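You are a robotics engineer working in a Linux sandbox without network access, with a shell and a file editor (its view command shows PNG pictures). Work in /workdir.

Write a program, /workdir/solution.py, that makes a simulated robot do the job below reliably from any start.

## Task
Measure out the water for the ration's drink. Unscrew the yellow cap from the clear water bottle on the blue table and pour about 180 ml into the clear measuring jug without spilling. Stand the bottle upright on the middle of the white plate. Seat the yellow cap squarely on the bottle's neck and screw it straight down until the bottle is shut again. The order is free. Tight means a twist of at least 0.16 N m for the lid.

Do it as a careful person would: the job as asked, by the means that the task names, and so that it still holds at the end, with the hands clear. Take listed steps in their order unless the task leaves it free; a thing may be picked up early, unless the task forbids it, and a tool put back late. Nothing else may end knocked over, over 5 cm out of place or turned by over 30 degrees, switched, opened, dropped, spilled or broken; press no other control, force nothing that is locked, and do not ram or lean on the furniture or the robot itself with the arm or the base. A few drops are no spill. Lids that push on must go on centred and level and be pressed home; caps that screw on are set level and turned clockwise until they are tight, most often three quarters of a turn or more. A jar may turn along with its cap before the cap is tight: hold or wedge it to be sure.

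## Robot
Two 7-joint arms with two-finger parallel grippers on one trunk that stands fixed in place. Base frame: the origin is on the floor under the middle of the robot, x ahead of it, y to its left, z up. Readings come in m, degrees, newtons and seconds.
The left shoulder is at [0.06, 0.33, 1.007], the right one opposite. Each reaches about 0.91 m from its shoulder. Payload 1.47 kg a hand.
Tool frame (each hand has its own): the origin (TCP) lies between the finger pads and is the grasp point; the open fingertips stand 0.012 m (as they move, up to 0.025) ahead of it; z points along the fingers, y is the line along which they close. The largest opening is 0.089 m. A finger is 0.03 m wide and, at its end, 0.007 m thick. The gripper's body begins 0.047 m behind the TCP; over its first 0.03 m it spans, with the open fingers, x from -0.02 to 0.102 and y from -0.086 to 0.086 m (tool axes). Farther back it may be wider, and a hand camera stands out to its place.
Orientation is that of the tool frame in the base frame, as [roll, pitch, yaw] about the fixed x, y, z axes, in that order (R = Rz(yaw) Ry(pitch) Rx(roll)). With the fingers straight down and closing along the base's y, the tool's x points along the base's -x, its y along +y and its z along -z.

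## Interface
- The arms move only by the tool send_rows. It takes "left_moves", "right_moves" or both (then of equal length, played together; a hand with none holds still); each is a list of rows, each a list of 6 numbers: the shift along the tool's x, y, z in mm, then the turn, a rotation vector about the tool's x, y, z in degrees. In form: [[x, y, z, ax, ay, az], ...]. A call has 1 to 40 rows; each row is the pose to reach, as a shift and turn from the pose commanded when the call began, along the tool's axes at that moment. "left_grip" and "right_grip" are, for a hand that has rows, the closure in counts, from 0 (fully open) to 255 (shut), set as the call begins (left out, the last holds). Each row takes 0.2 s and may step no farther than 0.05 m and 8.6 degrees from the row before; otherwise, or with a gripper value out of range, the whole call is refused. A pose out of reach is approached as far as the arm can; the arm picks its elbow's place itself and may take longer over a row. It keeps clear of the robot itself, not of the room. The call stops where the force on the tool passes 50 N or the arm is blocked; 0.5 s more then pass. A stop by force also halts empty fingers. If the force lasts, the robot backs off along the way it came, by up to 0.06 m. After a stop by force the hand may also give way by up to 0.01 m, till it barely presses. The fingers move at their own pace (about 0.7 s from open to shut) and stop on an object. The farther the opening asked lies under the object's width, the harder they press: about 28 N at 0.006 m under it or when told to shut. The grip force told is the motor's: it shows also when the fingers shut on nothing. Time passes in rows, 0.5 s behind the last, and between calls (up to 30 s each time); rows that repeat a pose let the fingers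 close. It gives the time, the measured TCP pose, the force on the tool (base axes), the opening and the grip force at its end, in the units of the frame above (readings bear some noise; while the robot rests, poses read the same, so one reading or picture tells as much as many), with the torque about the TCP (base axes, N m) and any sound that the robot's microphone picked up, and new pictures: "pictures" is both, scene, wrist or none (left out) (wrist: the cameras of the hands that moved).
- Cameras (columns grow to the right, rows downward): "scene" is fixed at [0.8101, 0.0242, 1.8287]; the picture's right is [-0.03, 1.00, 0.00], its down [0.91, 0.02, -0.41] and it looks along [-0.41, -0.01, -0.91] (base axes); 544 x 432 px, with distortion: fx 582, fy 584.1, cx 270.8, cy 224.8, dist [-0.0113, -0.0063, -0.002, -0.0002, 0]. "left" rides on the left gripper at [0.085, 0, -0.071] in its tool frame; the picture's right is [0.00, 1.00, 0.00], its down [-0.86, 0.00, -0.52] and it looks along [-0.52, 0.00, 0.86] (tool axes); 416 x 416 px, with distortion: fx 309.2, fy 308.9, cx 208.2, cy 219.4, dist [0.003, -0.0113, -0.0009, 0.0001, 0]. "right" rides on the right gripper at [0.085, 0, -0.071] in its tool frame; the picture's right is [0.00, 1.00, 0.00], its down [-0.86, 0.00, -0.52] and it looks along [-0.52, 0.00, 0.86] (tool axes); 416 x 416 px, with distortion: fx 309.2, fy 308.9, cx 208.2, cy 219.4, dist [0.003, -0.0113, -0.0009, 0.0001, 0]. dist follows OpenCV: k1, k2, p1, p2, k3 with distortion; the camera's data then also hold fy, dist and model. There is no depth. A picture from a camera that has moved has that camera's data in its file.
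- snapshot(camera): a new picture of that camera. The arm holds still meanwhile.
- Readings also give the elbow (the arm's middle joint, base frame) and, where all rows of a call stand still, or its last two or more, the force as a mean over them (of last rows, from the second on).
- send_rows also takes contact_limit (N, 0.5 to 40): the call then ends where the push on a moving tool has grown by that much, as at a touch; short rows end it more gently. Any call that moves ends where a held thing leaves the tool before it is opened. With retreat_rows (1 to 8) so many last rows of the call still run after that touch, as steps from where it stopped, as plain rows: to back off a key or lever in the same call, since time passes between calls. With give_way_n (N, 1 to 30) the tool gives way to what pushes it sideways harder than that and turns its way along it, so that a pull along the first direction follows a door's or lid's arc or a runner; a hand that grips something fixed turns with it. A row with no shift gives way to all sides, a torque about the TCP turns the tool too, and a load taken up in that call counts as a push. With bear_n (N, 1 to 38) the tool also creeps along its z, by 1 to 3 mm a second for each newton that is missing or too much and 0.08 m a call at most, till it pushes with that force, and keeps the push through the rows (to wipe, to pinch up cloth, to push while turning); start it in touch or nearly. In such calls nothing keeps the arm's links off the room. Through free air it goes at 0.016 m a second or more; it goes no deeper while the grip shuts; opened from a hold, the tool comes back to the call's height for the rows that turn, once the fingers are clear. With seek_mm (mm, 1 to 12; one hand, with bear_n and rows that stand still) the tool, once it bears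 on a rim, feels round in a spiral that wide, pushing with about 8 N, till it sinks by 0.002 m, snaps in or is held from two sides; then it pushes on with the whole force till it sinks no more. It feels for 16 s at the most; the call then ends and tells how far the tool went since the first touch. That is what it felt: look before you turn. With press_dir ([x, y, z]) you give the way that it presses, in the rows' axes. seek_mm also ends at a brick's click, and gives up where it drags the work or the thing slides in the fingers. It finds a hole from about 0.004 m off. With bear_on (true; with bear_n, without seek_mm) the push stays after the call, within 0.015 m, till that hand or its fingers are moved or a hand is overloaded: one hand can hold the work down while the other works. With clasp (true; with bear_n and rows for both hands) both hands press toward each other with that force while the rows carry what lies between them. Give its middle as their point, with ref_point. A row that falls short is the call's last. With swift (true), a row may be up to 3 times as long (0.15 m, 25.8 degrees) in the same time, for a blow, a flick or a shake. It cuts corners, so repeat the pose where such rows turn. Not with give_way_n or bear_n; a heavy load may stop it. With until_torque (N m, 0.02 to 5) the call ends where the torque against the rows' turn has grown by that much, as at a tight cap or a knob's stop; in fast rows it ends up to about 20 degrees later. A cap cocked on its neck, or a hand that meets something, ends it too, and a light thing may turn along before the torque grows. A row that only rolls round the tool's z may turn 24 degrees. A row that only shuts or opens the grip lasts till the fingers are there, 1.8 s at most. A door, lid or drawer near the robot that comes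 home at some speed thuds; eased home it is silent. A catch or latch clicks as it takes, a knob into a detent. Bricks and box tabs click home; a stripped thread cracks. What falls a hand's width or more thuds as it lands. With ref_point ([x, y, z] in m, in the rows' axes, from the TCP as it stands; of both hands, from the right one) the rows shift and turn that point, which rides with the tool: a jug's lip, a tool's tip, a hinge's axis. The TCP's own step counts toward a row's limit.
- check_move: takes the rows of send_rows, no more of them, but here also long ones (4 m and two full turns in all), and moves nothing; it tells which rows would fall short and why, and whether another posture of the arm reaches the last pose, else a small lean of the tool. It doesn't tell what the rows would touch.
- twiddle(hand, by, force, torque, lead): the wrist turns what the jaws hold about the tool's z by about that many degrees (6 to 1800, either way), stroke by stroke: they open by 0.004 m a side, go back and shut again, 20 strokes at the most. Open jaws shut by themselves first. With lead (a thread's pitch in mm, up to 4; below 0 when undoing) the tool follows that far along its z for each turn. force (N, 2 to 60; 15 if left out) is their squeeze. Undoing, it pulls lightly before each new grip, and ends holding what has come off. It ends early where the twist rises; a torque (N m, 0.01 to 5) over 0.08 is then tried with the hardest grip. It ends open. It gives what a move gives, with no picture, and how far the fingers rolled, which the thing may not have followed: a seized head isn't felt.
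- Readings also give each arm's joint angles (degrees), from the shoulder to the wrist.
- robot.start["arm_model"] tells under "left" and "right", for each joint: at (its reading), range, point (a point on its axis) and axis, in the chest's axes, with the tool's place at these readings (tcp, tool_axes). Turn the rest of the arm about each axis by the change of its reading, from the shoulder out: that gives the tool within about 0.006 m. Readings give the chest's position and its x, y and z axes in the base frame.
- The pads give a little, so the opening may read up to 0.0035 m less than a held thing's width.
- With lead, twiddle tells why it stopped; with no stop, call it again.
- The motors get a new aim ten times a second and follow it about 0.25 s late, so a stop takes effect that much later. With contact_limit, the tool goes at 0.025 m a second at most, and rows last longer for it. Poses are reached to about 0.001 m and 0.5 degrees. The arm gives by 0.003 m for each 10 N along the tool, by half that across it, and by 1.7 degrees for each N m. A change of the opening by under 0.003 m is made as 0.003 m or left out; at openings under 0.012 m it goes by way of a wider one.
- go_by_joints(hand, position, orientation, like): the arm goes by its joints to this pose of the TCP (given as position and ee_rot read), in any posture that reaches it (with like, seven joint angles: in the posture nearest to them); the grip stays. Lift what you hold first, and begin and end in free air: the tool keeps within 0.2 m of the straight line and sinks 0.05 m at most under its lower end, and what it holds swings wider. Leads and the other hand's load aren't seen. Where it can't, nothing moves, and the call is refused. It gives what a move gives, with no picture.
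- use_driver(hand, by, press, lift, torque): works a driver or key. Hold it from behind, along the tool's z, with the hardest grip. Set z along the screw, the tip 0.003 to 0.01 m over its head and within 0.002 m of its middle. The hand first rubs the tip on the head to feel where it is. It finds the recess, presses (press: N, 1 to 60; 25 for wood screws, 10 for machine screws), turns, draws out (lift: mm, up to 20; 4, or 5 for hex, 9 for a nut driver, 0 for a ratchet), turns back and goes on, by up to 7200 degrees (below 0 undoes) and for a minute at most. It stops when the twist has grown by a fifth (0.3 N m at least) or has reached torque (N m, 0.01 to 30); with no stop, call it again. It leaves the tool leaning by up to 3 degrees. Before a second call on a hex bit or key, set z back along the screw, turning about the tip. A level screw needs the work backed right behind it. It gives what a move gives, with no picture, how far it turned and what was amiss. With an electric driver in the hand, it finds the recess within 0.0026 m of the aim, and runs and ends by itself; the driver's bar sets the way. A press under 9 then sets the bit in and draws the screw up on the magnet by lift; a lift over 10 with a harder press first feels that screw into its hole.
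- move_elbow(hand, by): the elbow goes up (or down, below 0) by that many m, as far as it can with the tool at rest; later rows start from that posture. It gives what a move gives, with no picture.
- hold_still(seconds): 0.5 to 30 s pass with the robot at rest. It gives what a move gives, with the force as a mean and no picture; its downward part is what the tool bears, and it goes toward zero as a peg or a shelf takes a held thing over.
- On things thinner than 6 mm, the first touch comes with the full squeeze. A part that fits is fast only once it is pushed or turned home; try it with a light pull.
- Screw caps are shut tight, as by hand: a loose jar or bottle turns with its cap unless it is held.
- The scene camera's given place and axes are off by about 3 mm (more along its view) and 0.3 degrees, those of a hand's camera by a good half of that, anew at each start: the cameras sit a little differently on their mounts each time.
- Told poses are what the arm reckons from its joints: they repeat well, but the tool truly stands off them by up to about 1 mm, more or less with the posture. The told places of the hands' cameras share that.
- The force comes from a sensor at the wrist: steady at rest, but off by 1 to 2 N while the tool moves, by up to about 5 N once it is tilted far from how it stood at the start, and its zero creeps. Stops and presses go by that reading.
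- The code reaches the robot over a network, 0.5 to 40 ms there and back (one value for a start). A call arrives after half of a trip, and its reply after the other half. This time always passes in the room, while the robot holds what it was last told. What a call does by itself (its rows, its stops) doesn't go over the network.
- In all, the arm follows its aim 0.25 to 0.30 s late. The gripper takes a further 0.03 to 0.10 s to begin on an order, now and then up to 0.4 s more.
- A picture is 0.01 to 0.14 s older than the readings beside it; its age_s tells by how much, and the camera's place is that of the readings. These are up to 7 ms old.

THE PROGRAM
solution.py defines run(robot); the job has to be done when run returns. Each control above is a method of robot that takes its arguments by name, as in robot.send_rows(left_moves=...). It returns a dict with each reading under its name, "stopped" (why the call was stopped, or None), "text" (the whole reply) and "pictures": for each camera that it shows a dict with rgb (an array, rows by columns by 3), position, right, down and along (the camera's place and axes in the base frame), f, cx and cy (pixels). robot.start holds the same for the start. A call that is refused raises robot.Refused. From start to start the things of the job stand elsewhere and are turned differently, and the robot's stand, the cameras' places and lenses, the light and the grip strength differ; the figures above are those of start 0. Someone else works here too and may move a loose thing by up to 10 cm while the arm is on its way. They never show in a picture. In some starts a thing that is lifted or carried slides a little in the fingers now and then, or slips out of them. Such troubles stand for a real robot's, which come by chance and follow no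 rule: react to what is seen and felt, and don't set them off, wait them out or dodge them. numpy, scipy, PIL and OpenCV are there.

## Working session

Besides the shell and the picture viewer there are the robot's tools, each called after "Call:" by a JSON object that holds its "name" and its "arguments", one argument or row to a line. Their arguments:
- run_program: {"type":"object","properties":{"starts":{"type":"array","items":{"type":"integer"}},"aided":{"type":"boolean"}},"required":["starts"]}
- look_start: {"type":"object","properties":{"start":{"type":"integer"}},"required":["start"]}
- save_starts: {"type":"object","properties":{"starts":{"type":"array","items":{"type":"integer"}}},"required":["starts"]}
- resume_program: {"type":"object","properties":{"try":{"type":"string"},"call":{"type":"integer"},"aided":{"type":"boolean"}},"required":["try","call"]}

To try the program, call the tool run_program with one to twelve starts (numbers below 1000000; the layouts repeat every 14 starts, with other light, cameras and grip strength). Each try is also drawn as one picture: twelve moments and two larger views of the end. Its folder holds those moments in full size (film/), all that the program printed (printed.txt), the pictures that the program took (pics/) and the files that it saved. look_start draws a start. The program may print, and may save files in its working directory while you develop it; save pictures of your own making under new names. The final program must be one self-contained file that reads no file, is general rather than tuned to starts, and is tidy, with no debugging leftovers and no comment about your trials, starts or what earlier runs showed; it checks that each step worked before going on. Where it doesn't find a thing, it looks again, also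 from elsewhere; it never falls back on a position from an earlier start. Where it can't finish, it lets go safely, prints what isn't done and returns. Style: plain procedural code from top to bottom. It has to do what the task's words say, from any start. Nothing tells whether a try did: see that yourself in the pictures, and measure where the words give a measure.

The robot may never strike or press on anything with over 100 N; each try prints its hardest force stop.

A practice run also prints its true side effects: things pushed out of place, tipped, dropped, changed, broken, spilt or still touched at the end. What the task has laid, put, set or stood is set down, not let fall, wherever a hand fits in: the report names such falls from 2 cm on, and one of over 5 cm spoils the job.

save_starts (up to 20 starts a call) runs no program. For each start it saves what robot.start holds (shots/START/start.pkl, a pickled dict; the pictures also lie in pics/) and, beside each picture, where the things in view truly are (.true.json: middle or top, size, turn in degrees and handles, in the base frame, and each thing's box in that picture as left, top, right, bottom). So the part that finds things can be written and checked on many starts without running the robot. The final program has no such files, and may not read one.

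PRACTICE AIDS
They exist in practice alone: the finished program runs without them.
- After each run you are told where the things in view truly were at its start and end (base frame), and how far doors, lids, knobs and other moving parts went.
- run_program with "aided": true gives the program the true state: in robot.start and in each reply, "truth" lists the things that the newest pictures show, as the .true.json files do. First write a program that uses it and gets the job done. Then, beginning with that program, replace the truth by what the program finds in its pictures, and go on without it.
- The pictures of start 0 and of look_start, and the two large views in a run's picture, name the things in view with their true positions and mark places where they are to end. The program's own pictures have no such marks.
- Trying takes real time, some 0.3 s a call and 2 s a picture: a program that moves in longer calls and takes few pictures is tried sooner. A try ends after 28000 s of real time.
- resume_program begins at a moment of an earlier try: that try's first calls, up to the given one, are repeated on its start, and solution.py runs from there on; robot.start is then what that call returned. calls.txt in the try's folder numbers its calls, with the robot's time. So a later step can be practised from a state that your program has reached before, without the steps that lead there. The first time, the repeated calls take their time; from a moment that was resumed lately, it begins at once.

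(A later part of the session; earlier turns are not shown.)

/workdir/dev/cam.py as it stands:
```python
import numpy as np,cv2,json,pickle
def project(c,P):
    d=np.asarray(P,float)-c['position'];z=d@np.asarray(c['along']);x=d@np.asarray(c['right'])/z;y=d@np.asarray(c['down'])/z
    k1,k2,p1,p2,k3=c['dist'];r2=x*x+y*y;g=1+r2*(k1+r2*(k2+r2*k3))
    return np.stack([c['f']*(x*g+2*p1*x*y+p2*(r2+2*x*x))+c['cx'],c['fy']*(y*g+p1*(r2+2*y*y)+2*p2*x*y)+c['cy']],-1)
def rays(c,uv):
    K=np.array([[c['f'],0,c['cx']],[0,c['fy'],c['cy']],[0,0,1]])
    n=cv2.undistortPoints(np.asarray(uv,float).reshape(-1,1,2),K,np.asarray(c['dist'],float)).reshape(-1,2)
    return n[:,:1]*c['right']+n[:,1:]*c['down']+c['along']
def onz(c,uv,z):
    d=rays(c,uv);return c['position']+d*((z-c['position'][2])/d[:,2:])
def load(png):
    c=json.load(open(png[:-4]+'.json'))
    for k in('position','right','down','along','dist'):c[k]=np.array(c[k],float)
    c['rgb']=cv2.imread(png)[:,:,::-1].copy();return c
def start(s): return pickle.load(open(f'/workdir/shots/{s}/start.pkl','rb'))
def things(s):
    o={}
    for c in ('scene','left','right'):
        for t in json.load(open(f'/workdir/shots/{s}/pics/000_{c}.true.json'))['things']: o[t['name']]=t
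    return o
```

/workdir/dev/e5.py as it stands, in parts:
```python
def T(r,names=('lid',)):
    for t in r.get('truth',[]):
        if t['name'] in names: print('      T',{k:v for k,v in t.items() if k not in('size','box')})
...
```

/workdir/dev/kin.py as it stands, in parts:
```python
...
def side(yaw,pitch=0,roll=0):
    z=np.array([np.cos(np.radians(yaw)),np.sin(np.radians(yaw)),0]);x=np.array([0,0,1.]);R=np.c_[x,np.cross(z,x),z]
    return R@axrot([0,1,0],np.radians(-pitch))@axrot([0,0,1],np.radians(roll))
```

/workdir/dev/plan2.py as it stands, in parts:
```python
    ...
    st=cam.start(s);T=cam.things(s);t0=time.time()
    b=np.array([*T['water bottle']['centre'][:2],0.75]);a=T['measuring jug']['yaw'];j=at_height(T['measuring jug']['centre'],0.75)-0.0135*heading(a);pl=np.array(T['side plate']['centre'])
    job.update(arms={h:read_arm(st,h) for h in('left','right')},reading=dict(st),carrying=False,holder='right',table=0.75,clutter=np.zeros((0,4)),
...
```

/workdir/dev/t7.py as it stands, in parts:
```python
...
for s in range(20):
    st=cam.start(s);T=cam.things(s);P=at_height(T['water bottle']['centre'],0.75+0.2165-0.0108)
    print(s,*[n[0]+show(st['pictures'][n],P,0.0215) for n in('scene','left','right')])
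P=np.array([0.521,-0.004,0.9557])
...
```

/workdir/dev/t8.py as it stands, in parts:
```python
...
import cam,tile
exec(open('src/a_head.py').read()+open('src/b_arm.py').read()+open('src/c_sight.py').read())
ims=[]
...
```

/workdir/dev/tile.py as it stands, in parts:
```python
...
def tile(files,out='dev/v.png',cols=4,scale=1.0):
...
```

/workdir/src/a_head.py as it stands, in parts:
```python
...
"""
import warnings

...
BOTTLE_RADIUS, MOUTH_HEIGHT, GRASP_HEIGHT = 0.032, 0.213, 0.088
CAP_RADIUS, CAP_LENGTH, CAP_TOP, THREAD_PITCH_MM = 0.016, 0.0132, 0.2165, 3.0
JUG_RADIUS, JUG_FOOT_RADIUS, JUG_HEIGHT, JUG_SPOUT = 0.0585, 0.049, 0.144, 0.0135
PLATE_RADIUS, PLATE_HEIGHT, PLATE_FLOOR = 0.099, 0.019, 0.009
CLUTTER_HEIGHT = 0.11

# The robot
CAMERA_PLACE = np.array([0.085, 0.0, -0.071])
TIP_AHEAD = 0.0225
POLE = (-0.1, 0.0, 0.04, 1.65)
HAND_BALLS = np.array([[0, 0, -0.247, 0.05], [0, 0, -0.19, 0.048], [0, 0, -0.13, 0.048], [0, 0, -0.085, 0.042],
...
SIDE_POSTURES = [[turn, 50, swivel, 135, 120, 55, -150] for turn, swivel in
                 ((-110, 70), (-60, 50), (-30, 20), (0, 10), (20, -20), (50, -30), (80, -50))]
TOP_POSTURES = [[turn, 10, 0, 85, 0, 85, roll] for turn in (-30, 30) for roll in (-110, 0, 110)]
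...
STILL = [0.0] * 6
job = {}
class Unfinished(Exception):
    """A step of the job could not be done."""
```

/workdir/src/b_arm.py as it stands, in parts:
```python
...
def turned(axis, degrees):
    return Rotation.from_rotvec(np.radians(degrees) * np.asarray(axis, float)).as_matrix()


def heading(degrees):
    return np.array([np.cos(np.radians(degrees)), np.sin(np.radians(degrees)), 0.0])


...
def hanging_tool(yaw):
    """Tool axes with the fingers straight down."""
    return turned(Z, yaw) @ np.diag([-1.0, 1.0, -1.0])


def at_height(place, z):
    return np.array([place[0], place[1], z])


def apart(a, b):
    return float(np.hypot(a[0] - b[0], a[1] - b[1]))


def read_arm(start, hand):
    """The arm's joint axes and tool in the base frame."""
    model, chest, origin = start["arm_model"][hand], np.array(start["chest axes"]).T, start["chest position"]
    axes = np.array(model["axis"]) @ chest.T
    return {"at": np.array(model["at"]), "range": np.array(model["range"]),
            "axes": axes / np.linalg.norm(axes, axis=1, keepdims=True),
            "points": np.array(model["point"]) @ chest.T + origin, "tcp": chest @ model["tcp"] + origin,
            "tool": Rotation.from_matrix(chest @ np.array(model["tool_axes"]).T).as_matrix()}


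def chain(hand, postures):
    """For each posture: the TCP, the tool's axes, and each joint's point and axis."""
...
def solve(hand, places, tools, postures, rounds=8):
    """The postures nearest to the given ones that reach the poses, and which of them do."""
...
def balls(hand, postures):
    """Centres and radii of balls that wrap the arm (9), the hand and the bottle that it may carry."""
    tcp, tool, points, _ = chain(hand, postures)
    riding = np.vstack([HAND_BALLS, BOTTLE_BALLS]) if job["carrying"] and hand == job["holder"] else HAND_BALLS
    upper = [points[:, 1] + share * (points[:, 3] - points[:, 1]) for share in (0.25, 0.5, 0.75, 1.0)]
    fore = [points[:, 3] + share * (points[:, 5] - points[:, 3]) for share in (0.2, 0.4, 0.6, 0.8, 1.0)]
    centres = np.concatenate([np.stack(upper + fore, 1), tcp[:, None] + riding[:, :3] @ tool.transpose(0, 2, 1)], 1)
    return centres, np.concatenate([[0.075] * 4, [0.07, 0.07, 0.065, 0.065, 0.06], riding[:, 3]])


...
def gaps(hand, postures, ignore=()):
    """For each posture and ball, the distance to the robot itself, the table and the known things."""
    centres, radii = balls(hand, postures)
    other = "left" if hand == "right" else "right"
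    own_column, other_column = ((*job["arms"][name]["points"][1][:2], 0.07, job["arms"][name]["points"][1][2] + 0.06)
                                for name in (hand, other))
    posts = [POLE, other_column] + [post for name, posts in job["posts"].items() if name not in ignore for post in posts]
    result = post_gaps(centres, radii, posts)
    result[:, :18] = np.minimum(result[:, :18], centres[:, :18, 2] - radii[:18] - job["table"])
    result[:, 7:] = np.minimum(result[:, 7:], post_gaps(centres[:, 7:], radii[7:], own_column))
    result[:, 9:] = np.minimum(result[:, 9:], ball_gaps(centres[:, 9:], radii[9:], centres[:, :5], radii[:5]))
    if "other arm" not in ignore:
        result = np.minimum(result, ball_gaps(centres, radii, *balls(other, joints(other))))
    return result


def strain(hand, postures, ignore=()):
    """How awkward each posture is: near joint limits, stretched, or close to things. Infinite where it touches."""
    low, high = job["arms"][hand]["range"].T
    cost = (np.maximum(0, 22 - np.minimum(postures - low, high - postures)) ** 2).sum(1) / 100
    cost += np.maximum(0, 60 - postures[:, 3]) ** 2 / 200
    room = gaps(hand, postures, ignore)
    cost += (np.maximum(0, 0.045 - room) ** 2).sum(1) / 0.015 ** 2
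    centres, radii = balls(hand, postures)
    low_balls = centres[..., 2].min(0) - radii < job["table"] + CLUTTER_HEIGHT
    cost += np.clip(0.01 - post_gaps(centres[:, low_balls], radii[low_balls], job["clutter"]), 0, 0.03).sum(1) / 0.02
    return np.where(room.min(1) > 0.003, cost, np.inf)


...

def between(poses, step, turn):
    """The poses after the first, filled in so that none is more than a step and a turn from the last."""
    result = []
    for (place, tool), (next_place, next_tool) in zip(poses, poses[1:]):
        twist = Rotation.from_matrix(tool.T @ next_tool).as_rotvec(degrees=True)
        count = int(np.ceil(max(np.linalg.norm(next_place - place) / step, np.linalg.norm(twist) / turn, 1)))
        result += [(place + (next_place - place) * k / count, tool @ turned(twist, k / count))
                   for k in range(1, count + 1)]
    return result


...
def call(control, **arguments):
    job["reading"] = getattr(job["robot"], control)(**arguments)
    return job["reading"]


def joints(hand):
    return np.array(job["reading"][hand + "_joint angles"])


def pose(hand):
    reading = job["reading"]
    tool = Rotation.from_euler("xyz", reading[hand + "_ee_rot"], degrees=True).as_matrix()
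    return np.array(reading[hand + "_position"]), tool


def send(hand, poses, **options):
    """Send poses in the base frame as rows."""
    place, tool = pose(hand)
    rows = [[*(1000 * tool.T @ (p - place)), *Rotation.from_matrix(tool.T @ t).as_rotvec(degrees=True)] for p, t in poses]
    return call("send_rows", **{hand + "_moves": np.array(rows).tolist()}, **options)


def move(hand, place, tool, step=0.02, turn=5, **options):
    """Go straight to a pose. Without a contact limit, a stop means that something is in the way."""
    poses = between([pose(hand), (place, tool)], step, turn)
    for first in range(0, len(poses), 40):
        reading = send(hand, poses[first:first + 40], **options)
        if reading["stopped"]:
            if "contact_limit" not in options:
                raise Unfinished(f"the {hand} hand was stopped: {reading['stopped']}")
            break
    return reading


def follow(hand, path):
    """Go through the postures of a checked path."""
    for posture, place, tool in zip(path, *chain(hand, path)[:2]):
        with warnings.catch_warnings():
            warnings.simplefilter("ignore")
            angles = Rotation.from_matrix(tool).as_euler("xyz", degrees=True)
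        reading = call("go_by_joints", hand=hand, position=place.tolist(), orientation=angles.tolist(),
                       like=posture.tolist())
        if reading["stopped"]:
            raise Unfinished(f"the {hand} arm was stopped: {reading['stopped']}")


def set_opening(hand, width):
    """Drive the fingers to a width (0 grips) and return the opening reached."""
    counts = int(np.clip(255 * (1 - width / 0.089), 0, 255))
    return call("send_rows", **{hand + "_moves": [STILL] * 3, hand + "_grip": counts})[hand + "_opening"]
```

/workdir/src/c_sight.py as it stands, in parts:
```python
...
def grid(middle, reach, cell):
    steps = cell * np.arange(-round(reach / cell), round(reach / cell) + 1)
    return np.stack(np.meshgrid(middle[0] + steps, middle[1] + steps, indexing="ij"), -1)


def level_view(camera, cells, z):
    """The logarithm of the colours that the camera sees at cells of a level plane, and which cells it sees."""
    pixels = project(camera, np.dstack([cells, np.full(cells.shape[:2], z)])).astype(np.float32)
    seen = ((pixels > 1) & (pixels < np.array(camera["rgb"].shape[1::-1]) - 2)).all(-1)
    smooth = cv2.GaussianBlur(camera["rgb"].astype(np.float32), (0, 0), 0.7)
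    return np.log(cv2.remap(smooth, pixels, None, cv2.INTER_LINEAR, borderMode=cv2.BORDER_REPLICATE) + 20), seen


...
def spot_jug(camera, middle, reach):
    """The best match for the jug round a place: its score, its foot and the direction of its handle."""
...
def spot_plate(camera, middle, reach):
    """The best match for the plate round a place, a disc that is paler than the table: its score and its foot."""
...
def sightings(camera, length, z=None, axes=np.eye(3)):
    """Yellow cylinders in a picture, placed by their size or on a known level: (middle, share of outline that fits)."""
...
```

View /workdir/dev/v.png

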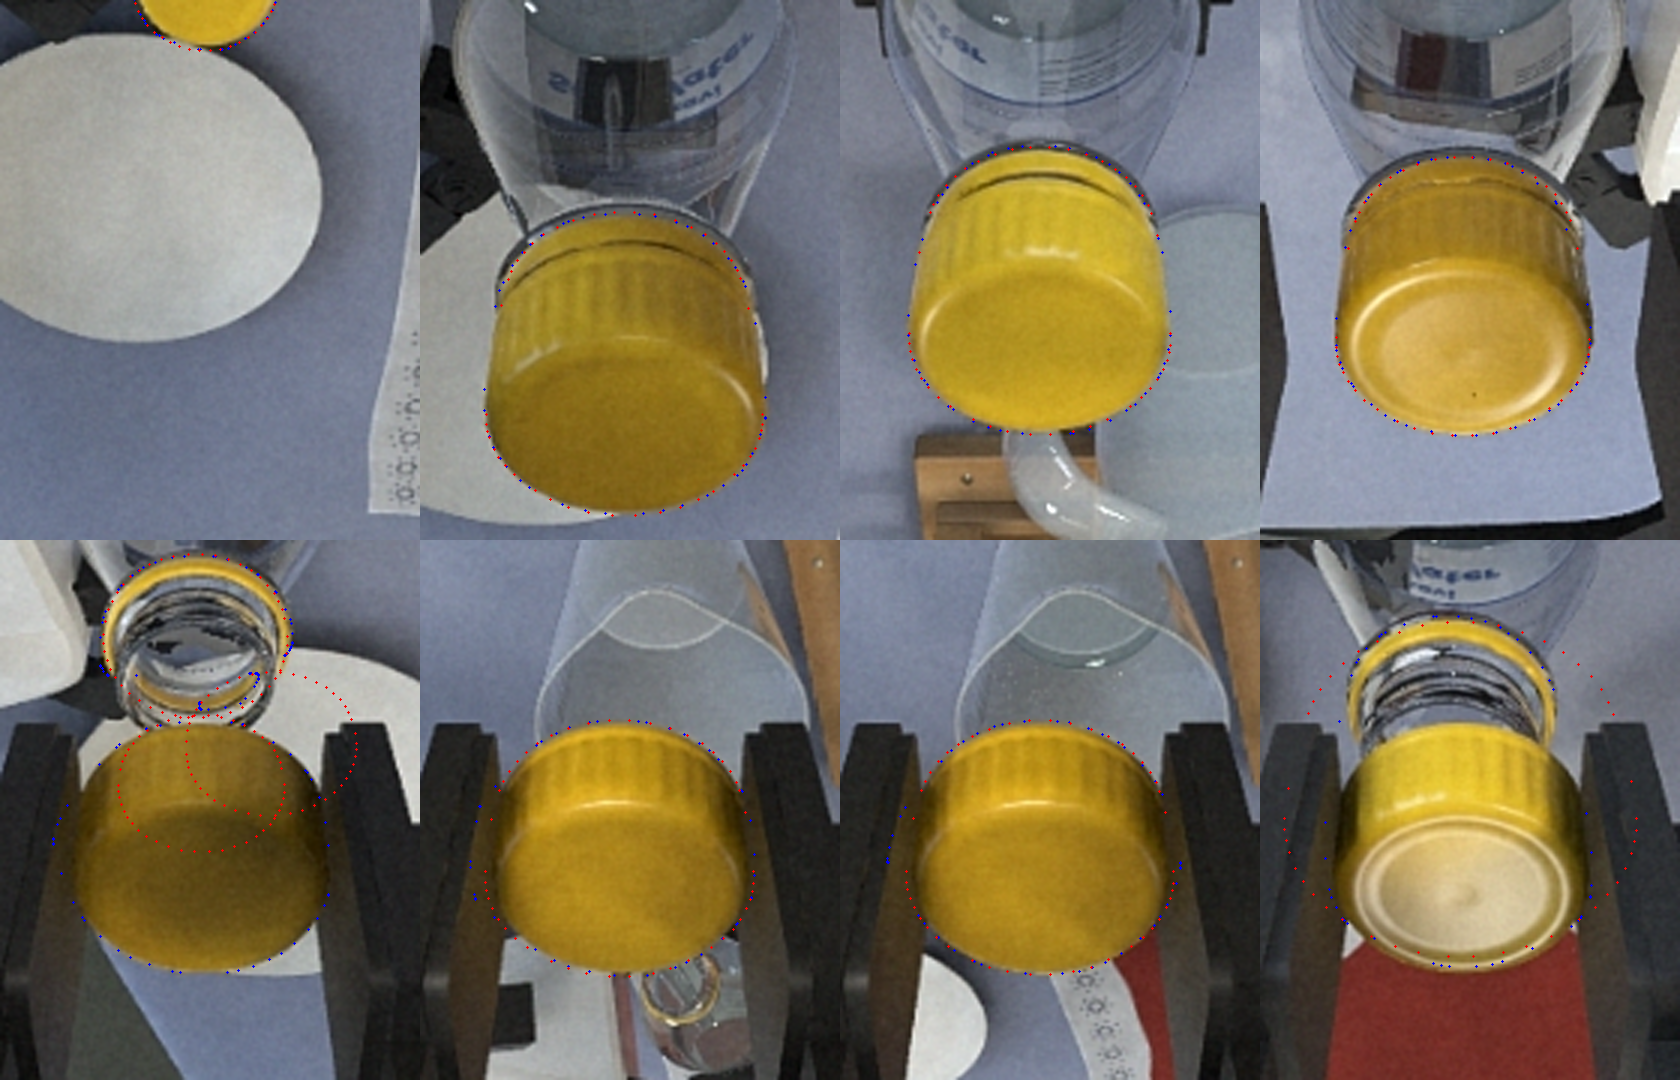

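```bash
cd /workdir; python3 - <<'E'
import re
s=open('src/b_arm.py').read()
a=s.index('def strain(');b=s.index('def between(')
s=s[:a]+'''def clutter_distance(places):
    cells = job["cells"]
    index = np.clip(np.round((places[..., :2] - cells[0, 0]) / MAP_CELL).astype(int), 0, len(cells) - 1)
    return job["clutter distance"][index[..., 0], index[..., 1]]


def strain(hand, postures, ignore):
    """How awkward each posture is (near joint limits, stretched, close to things), and its least gap."""
    low, high = job["arms"][hand]["range"].T
    cost = (np.maximum(0, 22 - np.minimum(postures - low, high - postures)) ** 2).sum(1) / 100
    cost += np.maximum(0, 60 - postures[:, 3]) ** 2 / 200
    room = gaps(hand, postures, ignore)
    cost += (np.maximum(0, 0.045 - room) ** 2).sum(1) / 0.015 ** 2
    centres, radii = balls(hand, postures)
    among_clutter = centres[..., 2] - radii < job["table"] + CLUTTER_HEIGHT
    cost += (among_clutter * np.clip(radii + 0.01 - clutter_distance(centres), 0, 0.03)).sum(1) / 0.02
    return cost, room.min(1)


def ranked_routes(hand, routes, dislikes, seeds=None, ignore=()):
    """The routes (lists of poses) that the arm can follow, the easiest first: (cost, index, first posture).

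    With seeds, a route starts in a posture of their kind; without, it starts from the arm's present posture.
    """
    least = 0.003 if seeds else min(0.003, gaps(hand, joints(hand)[None], ignore).min() - 0.004)
    routes = [route[:1] + between(route, 0.04, 10) if seeds else between([pose(hand)] + route, 0.04, 10)
              for route in routes]
    starts = np.array(seeds or [joints(hand)], float)
    index, postures = np.repeat(np.arange(len(routes)), len(starts)), np.tile(starts, (len(routes), 1))
    first, worst, total = postures, np.zeros(len(index)), np.array(dislikes, float)[index]
    for stage in range(max(map(len, routes), default=0)):
        places, tools = (np.array([routes[k][min(stage, len(routes[k]) - 1)][part] for k in index]) for part in (0, 1))
        before, (postures, good) = postures, solve(hand, places, tools, postures, 30 if seeds and not stage else 5)
        if seeds and not stage:
            first = postures
            if seeds is SIDE_POSTURES:
                good &= (first[:, 1] > 12) & (first[:, 4] > 10) & (first[:, 5] > 5) & (first[:, 6] < -95)
            else:
                good &= (np.abs(first[:, 4]) < 75) & (first[:, 5] > 20) & (np.abs(first[:, 2]) < 75)
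        else:
            good &= np.abs(postures - before).max(1) < 40
        cost, room = strain(hand, postures, ignore)
        worst, total = np.maximum(worst, cost), total + 0.05 * cost * [stage < len(routes[k]) for k in index]
        index, postures, first, worst, total = (part[good & (room > least)] for part in
                                                (index, postures, first, worst, total))
        if not len(index):
            break
    return [(worst[k] + total[k], index[k], first[k]) for k in np.argsort(worst + total)]


def swing_path(hand, goal):
    """Postures that lead to the goal through free air, higher than anything on the table, or None."""
    start, random = joints(hand), np.random.default_rng(0)
    least = min(0.02, gaps(hand, np.array([start, goal])).min() - 0.001)
    low, high = job["arms"][hand]["range"].T
    for attempt in range(100):
        via = np.clip((start + goal) / 2 + min(attempt, 35) * random.normal(size=7), low + 10, high - 10)
        legs = [np.linspace(a, b, 3 * int(np.abs(b - a).max() // 24) + 4)[1:] for a, b in ((start, via), (via, goal))]
        path = np.vstack(legs)
        centres, radii = balls(hand, path)
        if gaps(hand, path).min() > least and (centres[:, 4:, 2] - radii[4:]).min() > job["table"] + CAP_TOP + 0.015:
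            return path[2::3]
    return None


'''+s[b:]
a=s.index('def send(')
s=s[:a]+'''def send(hand, poses, **options):
    """Send poses in the base frame as rows."""
    place, tool = pose(hand)
    rows = [[*(1000 * tool.T @ (p - place)), *Rotation.from_matrix(tool.T @ t).as_rotvec(degrees=True)]
            for p, t in poses]
    return call("send_rows", **{hand + "_moves": np.array(rows).tolist()}, **options)


def move(hand, route, step=0.02, turn=5):
    """Go along straight lines through some poses."""
    poses = between([pose(hand)] + route, step, turn)
    for first in range(0, len(poses), 40):
        if send(hand, poses[first:first + 40])["stopped"]:
            raise Unfinished(f"the {hand} hand was stopped: {job['reading']['stopped']}")


def lower(hand, z, force):
    """Sink slowly toward a height; true if the tool was stopped by a touch on the way."""
    place, tool = pose(hand)
    poses = between([(place, tool), (at_height(place, z), tool)], 0.0015, 5)
    return any(send(hand, poses[first:first + 40], contact_limit=force)["stopped"]
               for first in range(0, len(poses), 40))


def swing_to_route(hand, routes, dislikes, seeds, ignore=()):
    """Go by the joints to the start of the best of some routes, and return that route."""
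    ranked = ranked_routes(hand, routes, dislikes, seeds, ignore)
    ranked.sort(key=lambda entry: entry[0] + np.abs(entry[2] - joints(hand)).sum() / 1000)
    for _, index, goal in ranked[:25]:
        path = swing_path(hand, goal)
        if path is None:
            continue
        for posture, place, tool in zip(path, *chain(hand, path)[:2]):
            with warnings.catch_warnings():
                warnings.simplefilter("ignore")
                angles = Rotation.from_matrix(tool).as_euler("xyz", degrees=True)
            if call("go_by_joints", hand=hand, position=place.tolist(), orientation=angles.tolist(),
                    like=posture.tolist())["stopped"]:
                raise Unfinished(f"the {hand} arm was stopped: {job['reading']['stopped']}")
        return routes[index]
    raise Unfinished(f"the {hand} hand has no free way to its next place")


def set_opening(hand, width):
    """Drive the fingers to a width (0 grips) and return the opening reached."""
    counts = int(np.clip(255 * (1 - width / FULL_OPENING), 0, 255))
    return call("send_rows", **{hand + "_moves": [STILL] * 3, hand + "_grip": counts})[hand + "_opening"]


def borne_ml(hand, seconds=0.5):
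    """The downward force on a resting hand, as a volume of water; only its changes during one rest mean much."""
    return -call("hold_still", seconds=seconds)[hand + "_mean force"][2] / 0.00981
'''
s=s.replace('job["carrying"] and hand == job["holder"]','job["carrying"] and hand == HOLDER')
s=s.replace('other = "left" if hand == "right" else "right"','other = other_hand(hand)')
s=s.replace('def read_arm(','''def other_hand(hand):
    return CAPPER if hand == HOLDER else HOLDER


def read_arm(''')
open('src/b_arm.py','w').write(s)
s=open('src/a_head.py').read()
s=s.replace('TIP_AHEAD = 0.0225\n','FULL_OPENING, SHUT_TIPS_AHEAD = 0.089, 0.025\n').replace('# The robot\n','# The robot\nHOLDER, CAPPER = "right", "left"\n')
s=s.replace('CLUTTER_HEIGHT = 0.11','CLUTTER_HEIGHT, MAP_CELL = 0.11, 0.01')
s=s.replace('JUG_RADIUS, JUG_FOOT','YELLOW_LENGTH, YELLOW_MIDDLE, RING_LENGTH, RING_MIDDLE = 0.0215, 0.2057, 0.005, 0.1975\nJUG_RADIUS, JUG_FOOT')
open('src/a_head.py','w').write(s)
E
cat > src/d_track.py <<'E'


def cap_estimates(camera):
    """Clear sightings of a shut cap, each as its middle and the weight (inverse covariance) that it deserves."""
    estimates = []
    for middle, share in sightings(camera, YELLOW_LENGTH):
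        distance = np.linalg.norm(middle - camera["position"])
        along = np.outer(middle - camera["position"], middle - camera["position"]) / distance ** 2
        if share > 0.85:
            estimates.append((middle, (np.eye(3) - along) / (0.002 + 0.005 * distance) ** 2
                              + along / (distance * (0.025 + 0.06 * distance)) ** 2))
    return estimates


def fuse(estimates):
    """The place that fits several estimates best, its doubt along each axis, and how much they disagree."""
    spread = np.linalg.inv(sum(weight for _, weight in estimates))
    middle = spread @ sum(weight @ place for place, weight in estimates)
    return middle, np.sqrt(np.diag(spread)), sum((p - middle) @ weight @ (p - middle) for p, weight in estimates)


# ---------------------------------------------------------------- keeping track of the things

def picture(camera):
    return call("snapshot", camera=camera)["pictures"][camera]


def note_bottle(foot):
    job["bottle"] = foot
    job["posts"]["bottle"] = [(*foot[:2], BOTTLE_RADIUS, foot[2] + 0.14), (*foot[:2], 0.018, foot[2] + CAP_TOP)]


def note_jug(foot, handle):
    job["jug"] = foot
    job["posts"]["jug"] = [(*(foot + reach * heading(handle))[:2], radius, foot[2] + JUG_HEIGHT)
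                           for reach, radius in ((0, JUG_RADIUS + 0.003), (0.085, 0.018), (-0.055, 0.018))]


def map_table(cameras):
    """Find where the table is bare (a camera sees its blue there) and where other things lie on it."""
    cells = grid(job["bottle"], 0.7, MAP_CELL)
    distance = {name: np.linalg.norm(cells - job[name][:2], axis=-1) for name in ("bottle", "jug", "plate")}
    bare = distance["bottle"] < 0.05
    for camera in cameras:
        colours, seen = level_view(camera, cells, job["table"])
        tint = colours - colours.mean(-1, keepdims=True)
        sample = seen & (np.minimum.reduce(list(distance.values())) < 0.25) & (colours.mean(-1) > np.log(80))
        if sample.sum() > 500:
            blueness = tint[..., 2] - tint[..., 0]
            sample &= blueness > np.median(blueness[sample])
            bare |= (seen & (np.linalg.norm(tint - np.median(tint[sample], 0), axis=-1) < 0.07)
                     & (np.abs(colours.mean(-1) - np.median(colours[sample].mean(-1))) < 0.35))
    bare = cv2.medianBlur(np.uint8(bare), 3)
    top = cv2.fillConvexPoly(np.zeros_like(bare), cv2.convexHull(cv2.findNonZero(bare)), 1)
    clutter = (cv2.erode(top, np.ones((5, 5))) > bare) & (distance["jug"] > 0.12) & (distance["plate"] > 0.12)
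    clutter = cv2.morphologyEx(np.uint8(clutter), cv2.MORPH_OPEN, np.ones((3, 3)))
    job["cells"] = cells
    job["bare distance"], job["clutter distance"] = (MAP_CELL * cv2.distanceTransform(mask, cv2.DIST_L2, 5)
                                                     for mask in (bare, 1 - clutter))


def spot_everything(cameras):
    """Place the bottle, and by it the table's height, then the jug and the plate. False if one is missing."""
    middle_of_reach = job["arms"][HOLDER]["points"][1] * [1, 0, 1] + 0.5 * X
    estimates = [estimate for camera in cameras for estimate in cap_estimates(camera)]
    groups = [[other for other in estimates if fuse([estimate, other])[2] < 12] for estimate in estimates]
    caps = [fuse(group) for group in groups if len(group) > 1]
    caps = [cap for cap in caps if cap[1][2] < 0.009 and np.linalg.norm(cap[0] - middle_of_reach) < 0.75]
    if not caps:
        return False
    middle, doubt, _ = min(caps, key=lambda cap: cap[1][2] + 0.001 * cap[2])
    job["table"], job["table doubt"] = middle[2] - YELLOW_MIDDLE, doubt[2]
    note_bottle(middle - YELLOW_MIDDLE * Z)
    plate_score, job["plate"] = max((spot_plate(camera, middle, 0.55) for camera in cameras), key=lambda m: m[0])
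    jugs = [match for match in (spot_jug(camera, middle, 0.55) for camera in cameras)
            if apart(match[1], job["plate"]) > PLATE_RADIUS + 0.03]
    if plate_score < 0.7 or not any(match[0] > 0.65 for match in jugs):
        return False
    note_jug(*max(jugs, key=lambda match: match[0])[1:])
    map_table(cameras)
    return True


def survey():
    """Find the things in the first pictures; as long as one is missing, turn the hands and add more."""
    cameras = list(job["reading"]["pictures"].values())
    starts = {hand: pose(hand) for hand in (HOLDER, CAPPER)}
    for ahead, rise, turn in ((0.08, 0.05, 0), (0.08, 0.05, 35), (0.08, 0.05, -35), (0.18, 0, 0), (0, 0, 0)):
        if spot_everything(cameras):
            return
        for hand, (place, tool) in starts.items():
            move(hand, [(place + ahead * X + rise * Z, turned(Z, turn * np.sign(place[1])) @ tool)])
        cameras += [picture(HOLDER), picture(CAPPER)]
    raise Unfinished("the bottle, the jug and the plate were not all found")


def hidden_share(eye, points, hand):
    """The share of some points that an arm hides from an eye."""
    (centres,), radii = balls(hand, joints(hand))
    lines = points - eye
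    share = np.clip((centres - eye) @ lines.T / (lines ** 2).sum(1), 0, 1)
    return (np.linalg.norm(eye + share[..., None] * lines - centres[:, None], axis=-1) < radii[:, None]).any(0).mean()


def watch(target, radius, elsewhere=False):
    """Bring the capper's camera to a clear view of a round thing, high up and on its own side."""
    outline = target + radius * np.array([heading(angle) for angle in range(0, 360, 20)])
    routes, dislikes = [], []
    for yaw, slant, distance in itertools.product(range(-135, 46, 30), (15, 30, 45), (0.38, 0.5, 0.62, 0.75)):
        eye = target + distance * (np.cos(np.radians(slant)) * Z - np.sin(np.radians(slant)) * heading(yaw))
        tool = hanging_tool(yaw) @ turned(Y, 17 - slant)
        place = eye - tool @ CAMERA_PLACE
        if place[2] > job["table"] + 0.42 and not (elsewhere and np.linalg.norm(place - pose(CAPPER)[0]) < 0.1):
            routes.append([(place, tool)])
            dislikes.append(6 * hidden_share(eye, outline, HOLDER) + 4 * distance + slant / 60 + 2 * (target - place)[1])
    swing_to_route(CAPPER, routes, dislikes, TOP_POSTURES)


def find_jug():
    """Bring the jug's place up to date, from other viewpoints if need be, and return how far it has moved."""
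    for attempt in range(4):
        if attempt:
            watch(job["jug"] + JUG_HEIGHT * Z, JUG_RADIUS, elsewhere=True)
        score, foot, handle = spot_jug(picture(CAPPER), job["jug"], 0.05 + 0.04 * attempt)
        if score > 0.55:
            moved = apart(foot, job["jug"])
            note_jug(foot, handle)
            return moved
    raise Unfinished("the jug is no longer seen")


def find_plate():
    """Bring the plate's place up to date, from other viewpoints if need be, and return how far it has moved."""
    for attempt in range(4):
        if attempt:
            watch(job["plate"] + PLATE_HEIGHT * Z, PLATE_RADIUS, elsewhere=True)
        score, foot = spot_plate(picture(CAPPER), job["plate"], 0.12)
        if score > 0.5:
            moved, job["plate"] = apart(foot, job["plate"]), foot
            return moved
    raise Unfinished("the plate is no longer seen")


def find_bottle(cameras):
    """Bring the place of the shut, standing bottle up to date, and return how far it has moved."""
    expected = (job["bottle"] + YELLOW_MIDDLE * Z, np.diag([0.06, 0.06, job["table doubt"]]) ** 2)
    estimates = [(expected[0], np.linalg.inv(expected[1]))]
    for attempt, camera in enumerate(cameras + ["scene", CAPPER, CAPPER]):
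        if attempt > len(cameras):
            watch(expected[0], 0.1, elsewhere=True)
        estimates += [estimate for estimate in cap_estimates(picture(camera)) if fuse(estimates + [estimate])[2] < 20]
        middle, doubt, _ = fuse(estimates)
        if attempt >= len(cameras) - 1 and doubt.max() < 0.008:
            moved = apart(middle, job["bottle"])
            note_bottle(middle - YELLOW_MIDDLE * Z)
            return moved
    raise Unfinished("the bottle is no longer seen standing")
E
sed -i 's/^import warnings/import itertools\nimport warnings/' src/a_head.py
cat > dev/t9.py <<'E'
import sys,time,glob;sys.path.insert(0,'dev')
import cam,tile
exec(''.join(open(f).read() for f in sorted(glob.glob('src/[a-d]_*.py'))))
np.set_printoptions(precision=1,suppress=True,linewidth=200)
ims=[]
for s in range(20):
    st=cam.start(s);T=cam.things(s);t0=time.time()
    job.clear();job.update(arms={h:read_arm(st,h) for h in('left','right')},reading=dict(st),carrying=False,posts={})
    a=T['measuring jug']['yaw'];j=at_height(T['measuring jug']['centre'],0.75)-0.0135*heading(a);pl=at_height(T['side plate']['centre'],0.75);b=at_height(T['water bottle']['centre'],0.75)
    ok=spot_everything(list(st['pictures'].values()))
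    print(s,ok,*[(job[k]-v)*1000 for k,v in(('bottle',b),('jug',j),('plate',pl)) if k in job],round(job.get('table doubt',0)*1000,1),round(time.time()-t0,1))
    if ok:
        im=np.zeros((141,141,3),np.uint8);im[job['bare distance']>0]=(160,90,60);im[job['bare distance']>0.06]=(255,160,100);im[job['clutter distance']==0]=(0,0,200)
        im=cv2.resize(im[::-1,::-1],None,fx=2.4,fy=2.4,interpolation=cv2.INTER_NEAREST);cv2.putText(im,str(s),(3,14),0,0.5,(0,255,255),1);ims.append(im)
tile.tile(ims,cols=5)
E
python3 dev/t9.py
```

```text
0 True [-3.1  0.1  2.4] [-2.2  2.3  2.4] [0.4 1.1 2.4] 7.5 3.0
1 True [-1.   1.3 -3.4] [-2.9  1.3 -3.4] [ 2.5  2.8 -3.4] 8.4 2.4
2 True [-0.8 -1.6  0.2] [0.6 1.  0.2] [ 0.7 -3.6  0.2] 4.9 3.1
3 True [-2.9 -0.4 -0.5] [-0.9 -1.2 -0.5] [-5.4  4.1 -0.5] 8.8 3.0
4 False 0 0.1
5 True [ 3.7  2.7 -5.5] [ 2.1  1.2 -5.5] [ 2.7  5.2 -5.5] 7.5 2.2
6 False 0 0.1
7 True [-1.1 -1.1 -0.4] [-1.4  5.2 -0.4] [-2.6 -1.1 -0.4] 5.4 2.0
8 False 0 0.2
9 True [ 0.4 -1.6 -1.7] [ 3.5 -1.3 -1.7] [ 2.9  4.9 -1.7] 6.1 2.2
10 True [-2.1  2.2  0.5] [-2.9 12.3  0.5] [-2.6 15.2  0.5] 6.3 2.3
11 True [ 0.7 -0.   0.5] [-0.2 -0.2  0.5] [-1.3 -0.5  0.5] 6.5 2.1
12 True [ 0.9 -0.6 -3.6] [-3.6  2.8 -3.6] [-0.1  5.9 -3.6] 5.6 2.3
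13 False [ 2.1 -0.9 -1.6] [ 0.1 -0.4 -1.6] 4.6 2.1
14 True [-0.8 -2.9 -0.7] [-2.9 -0.8 -0.7] [-0.3 -3.4 -0.7] 5.8 2.3
15 False 0 0.1
16 True [-1.8 -0.9  0. ] [-1.8  1.7  0. ] [1.2 0.1 0. ] 4.8 2.0
17 True [-2.9 -1.8  4.5] [ 0.6 -4.1  4.5] [-0.9  1.2  4.5] 7.5 1.6
18 True [-3.3 -3.1  4.1] [-0.6  1.8  4.1] [-1.3  1.4  4.1] 6.4 1.6
19 True [-2.8 -1.9  8. ] [-4.4 -1.9  8. ] [-6.8  5.1  8. ] 7.7 1.7
```

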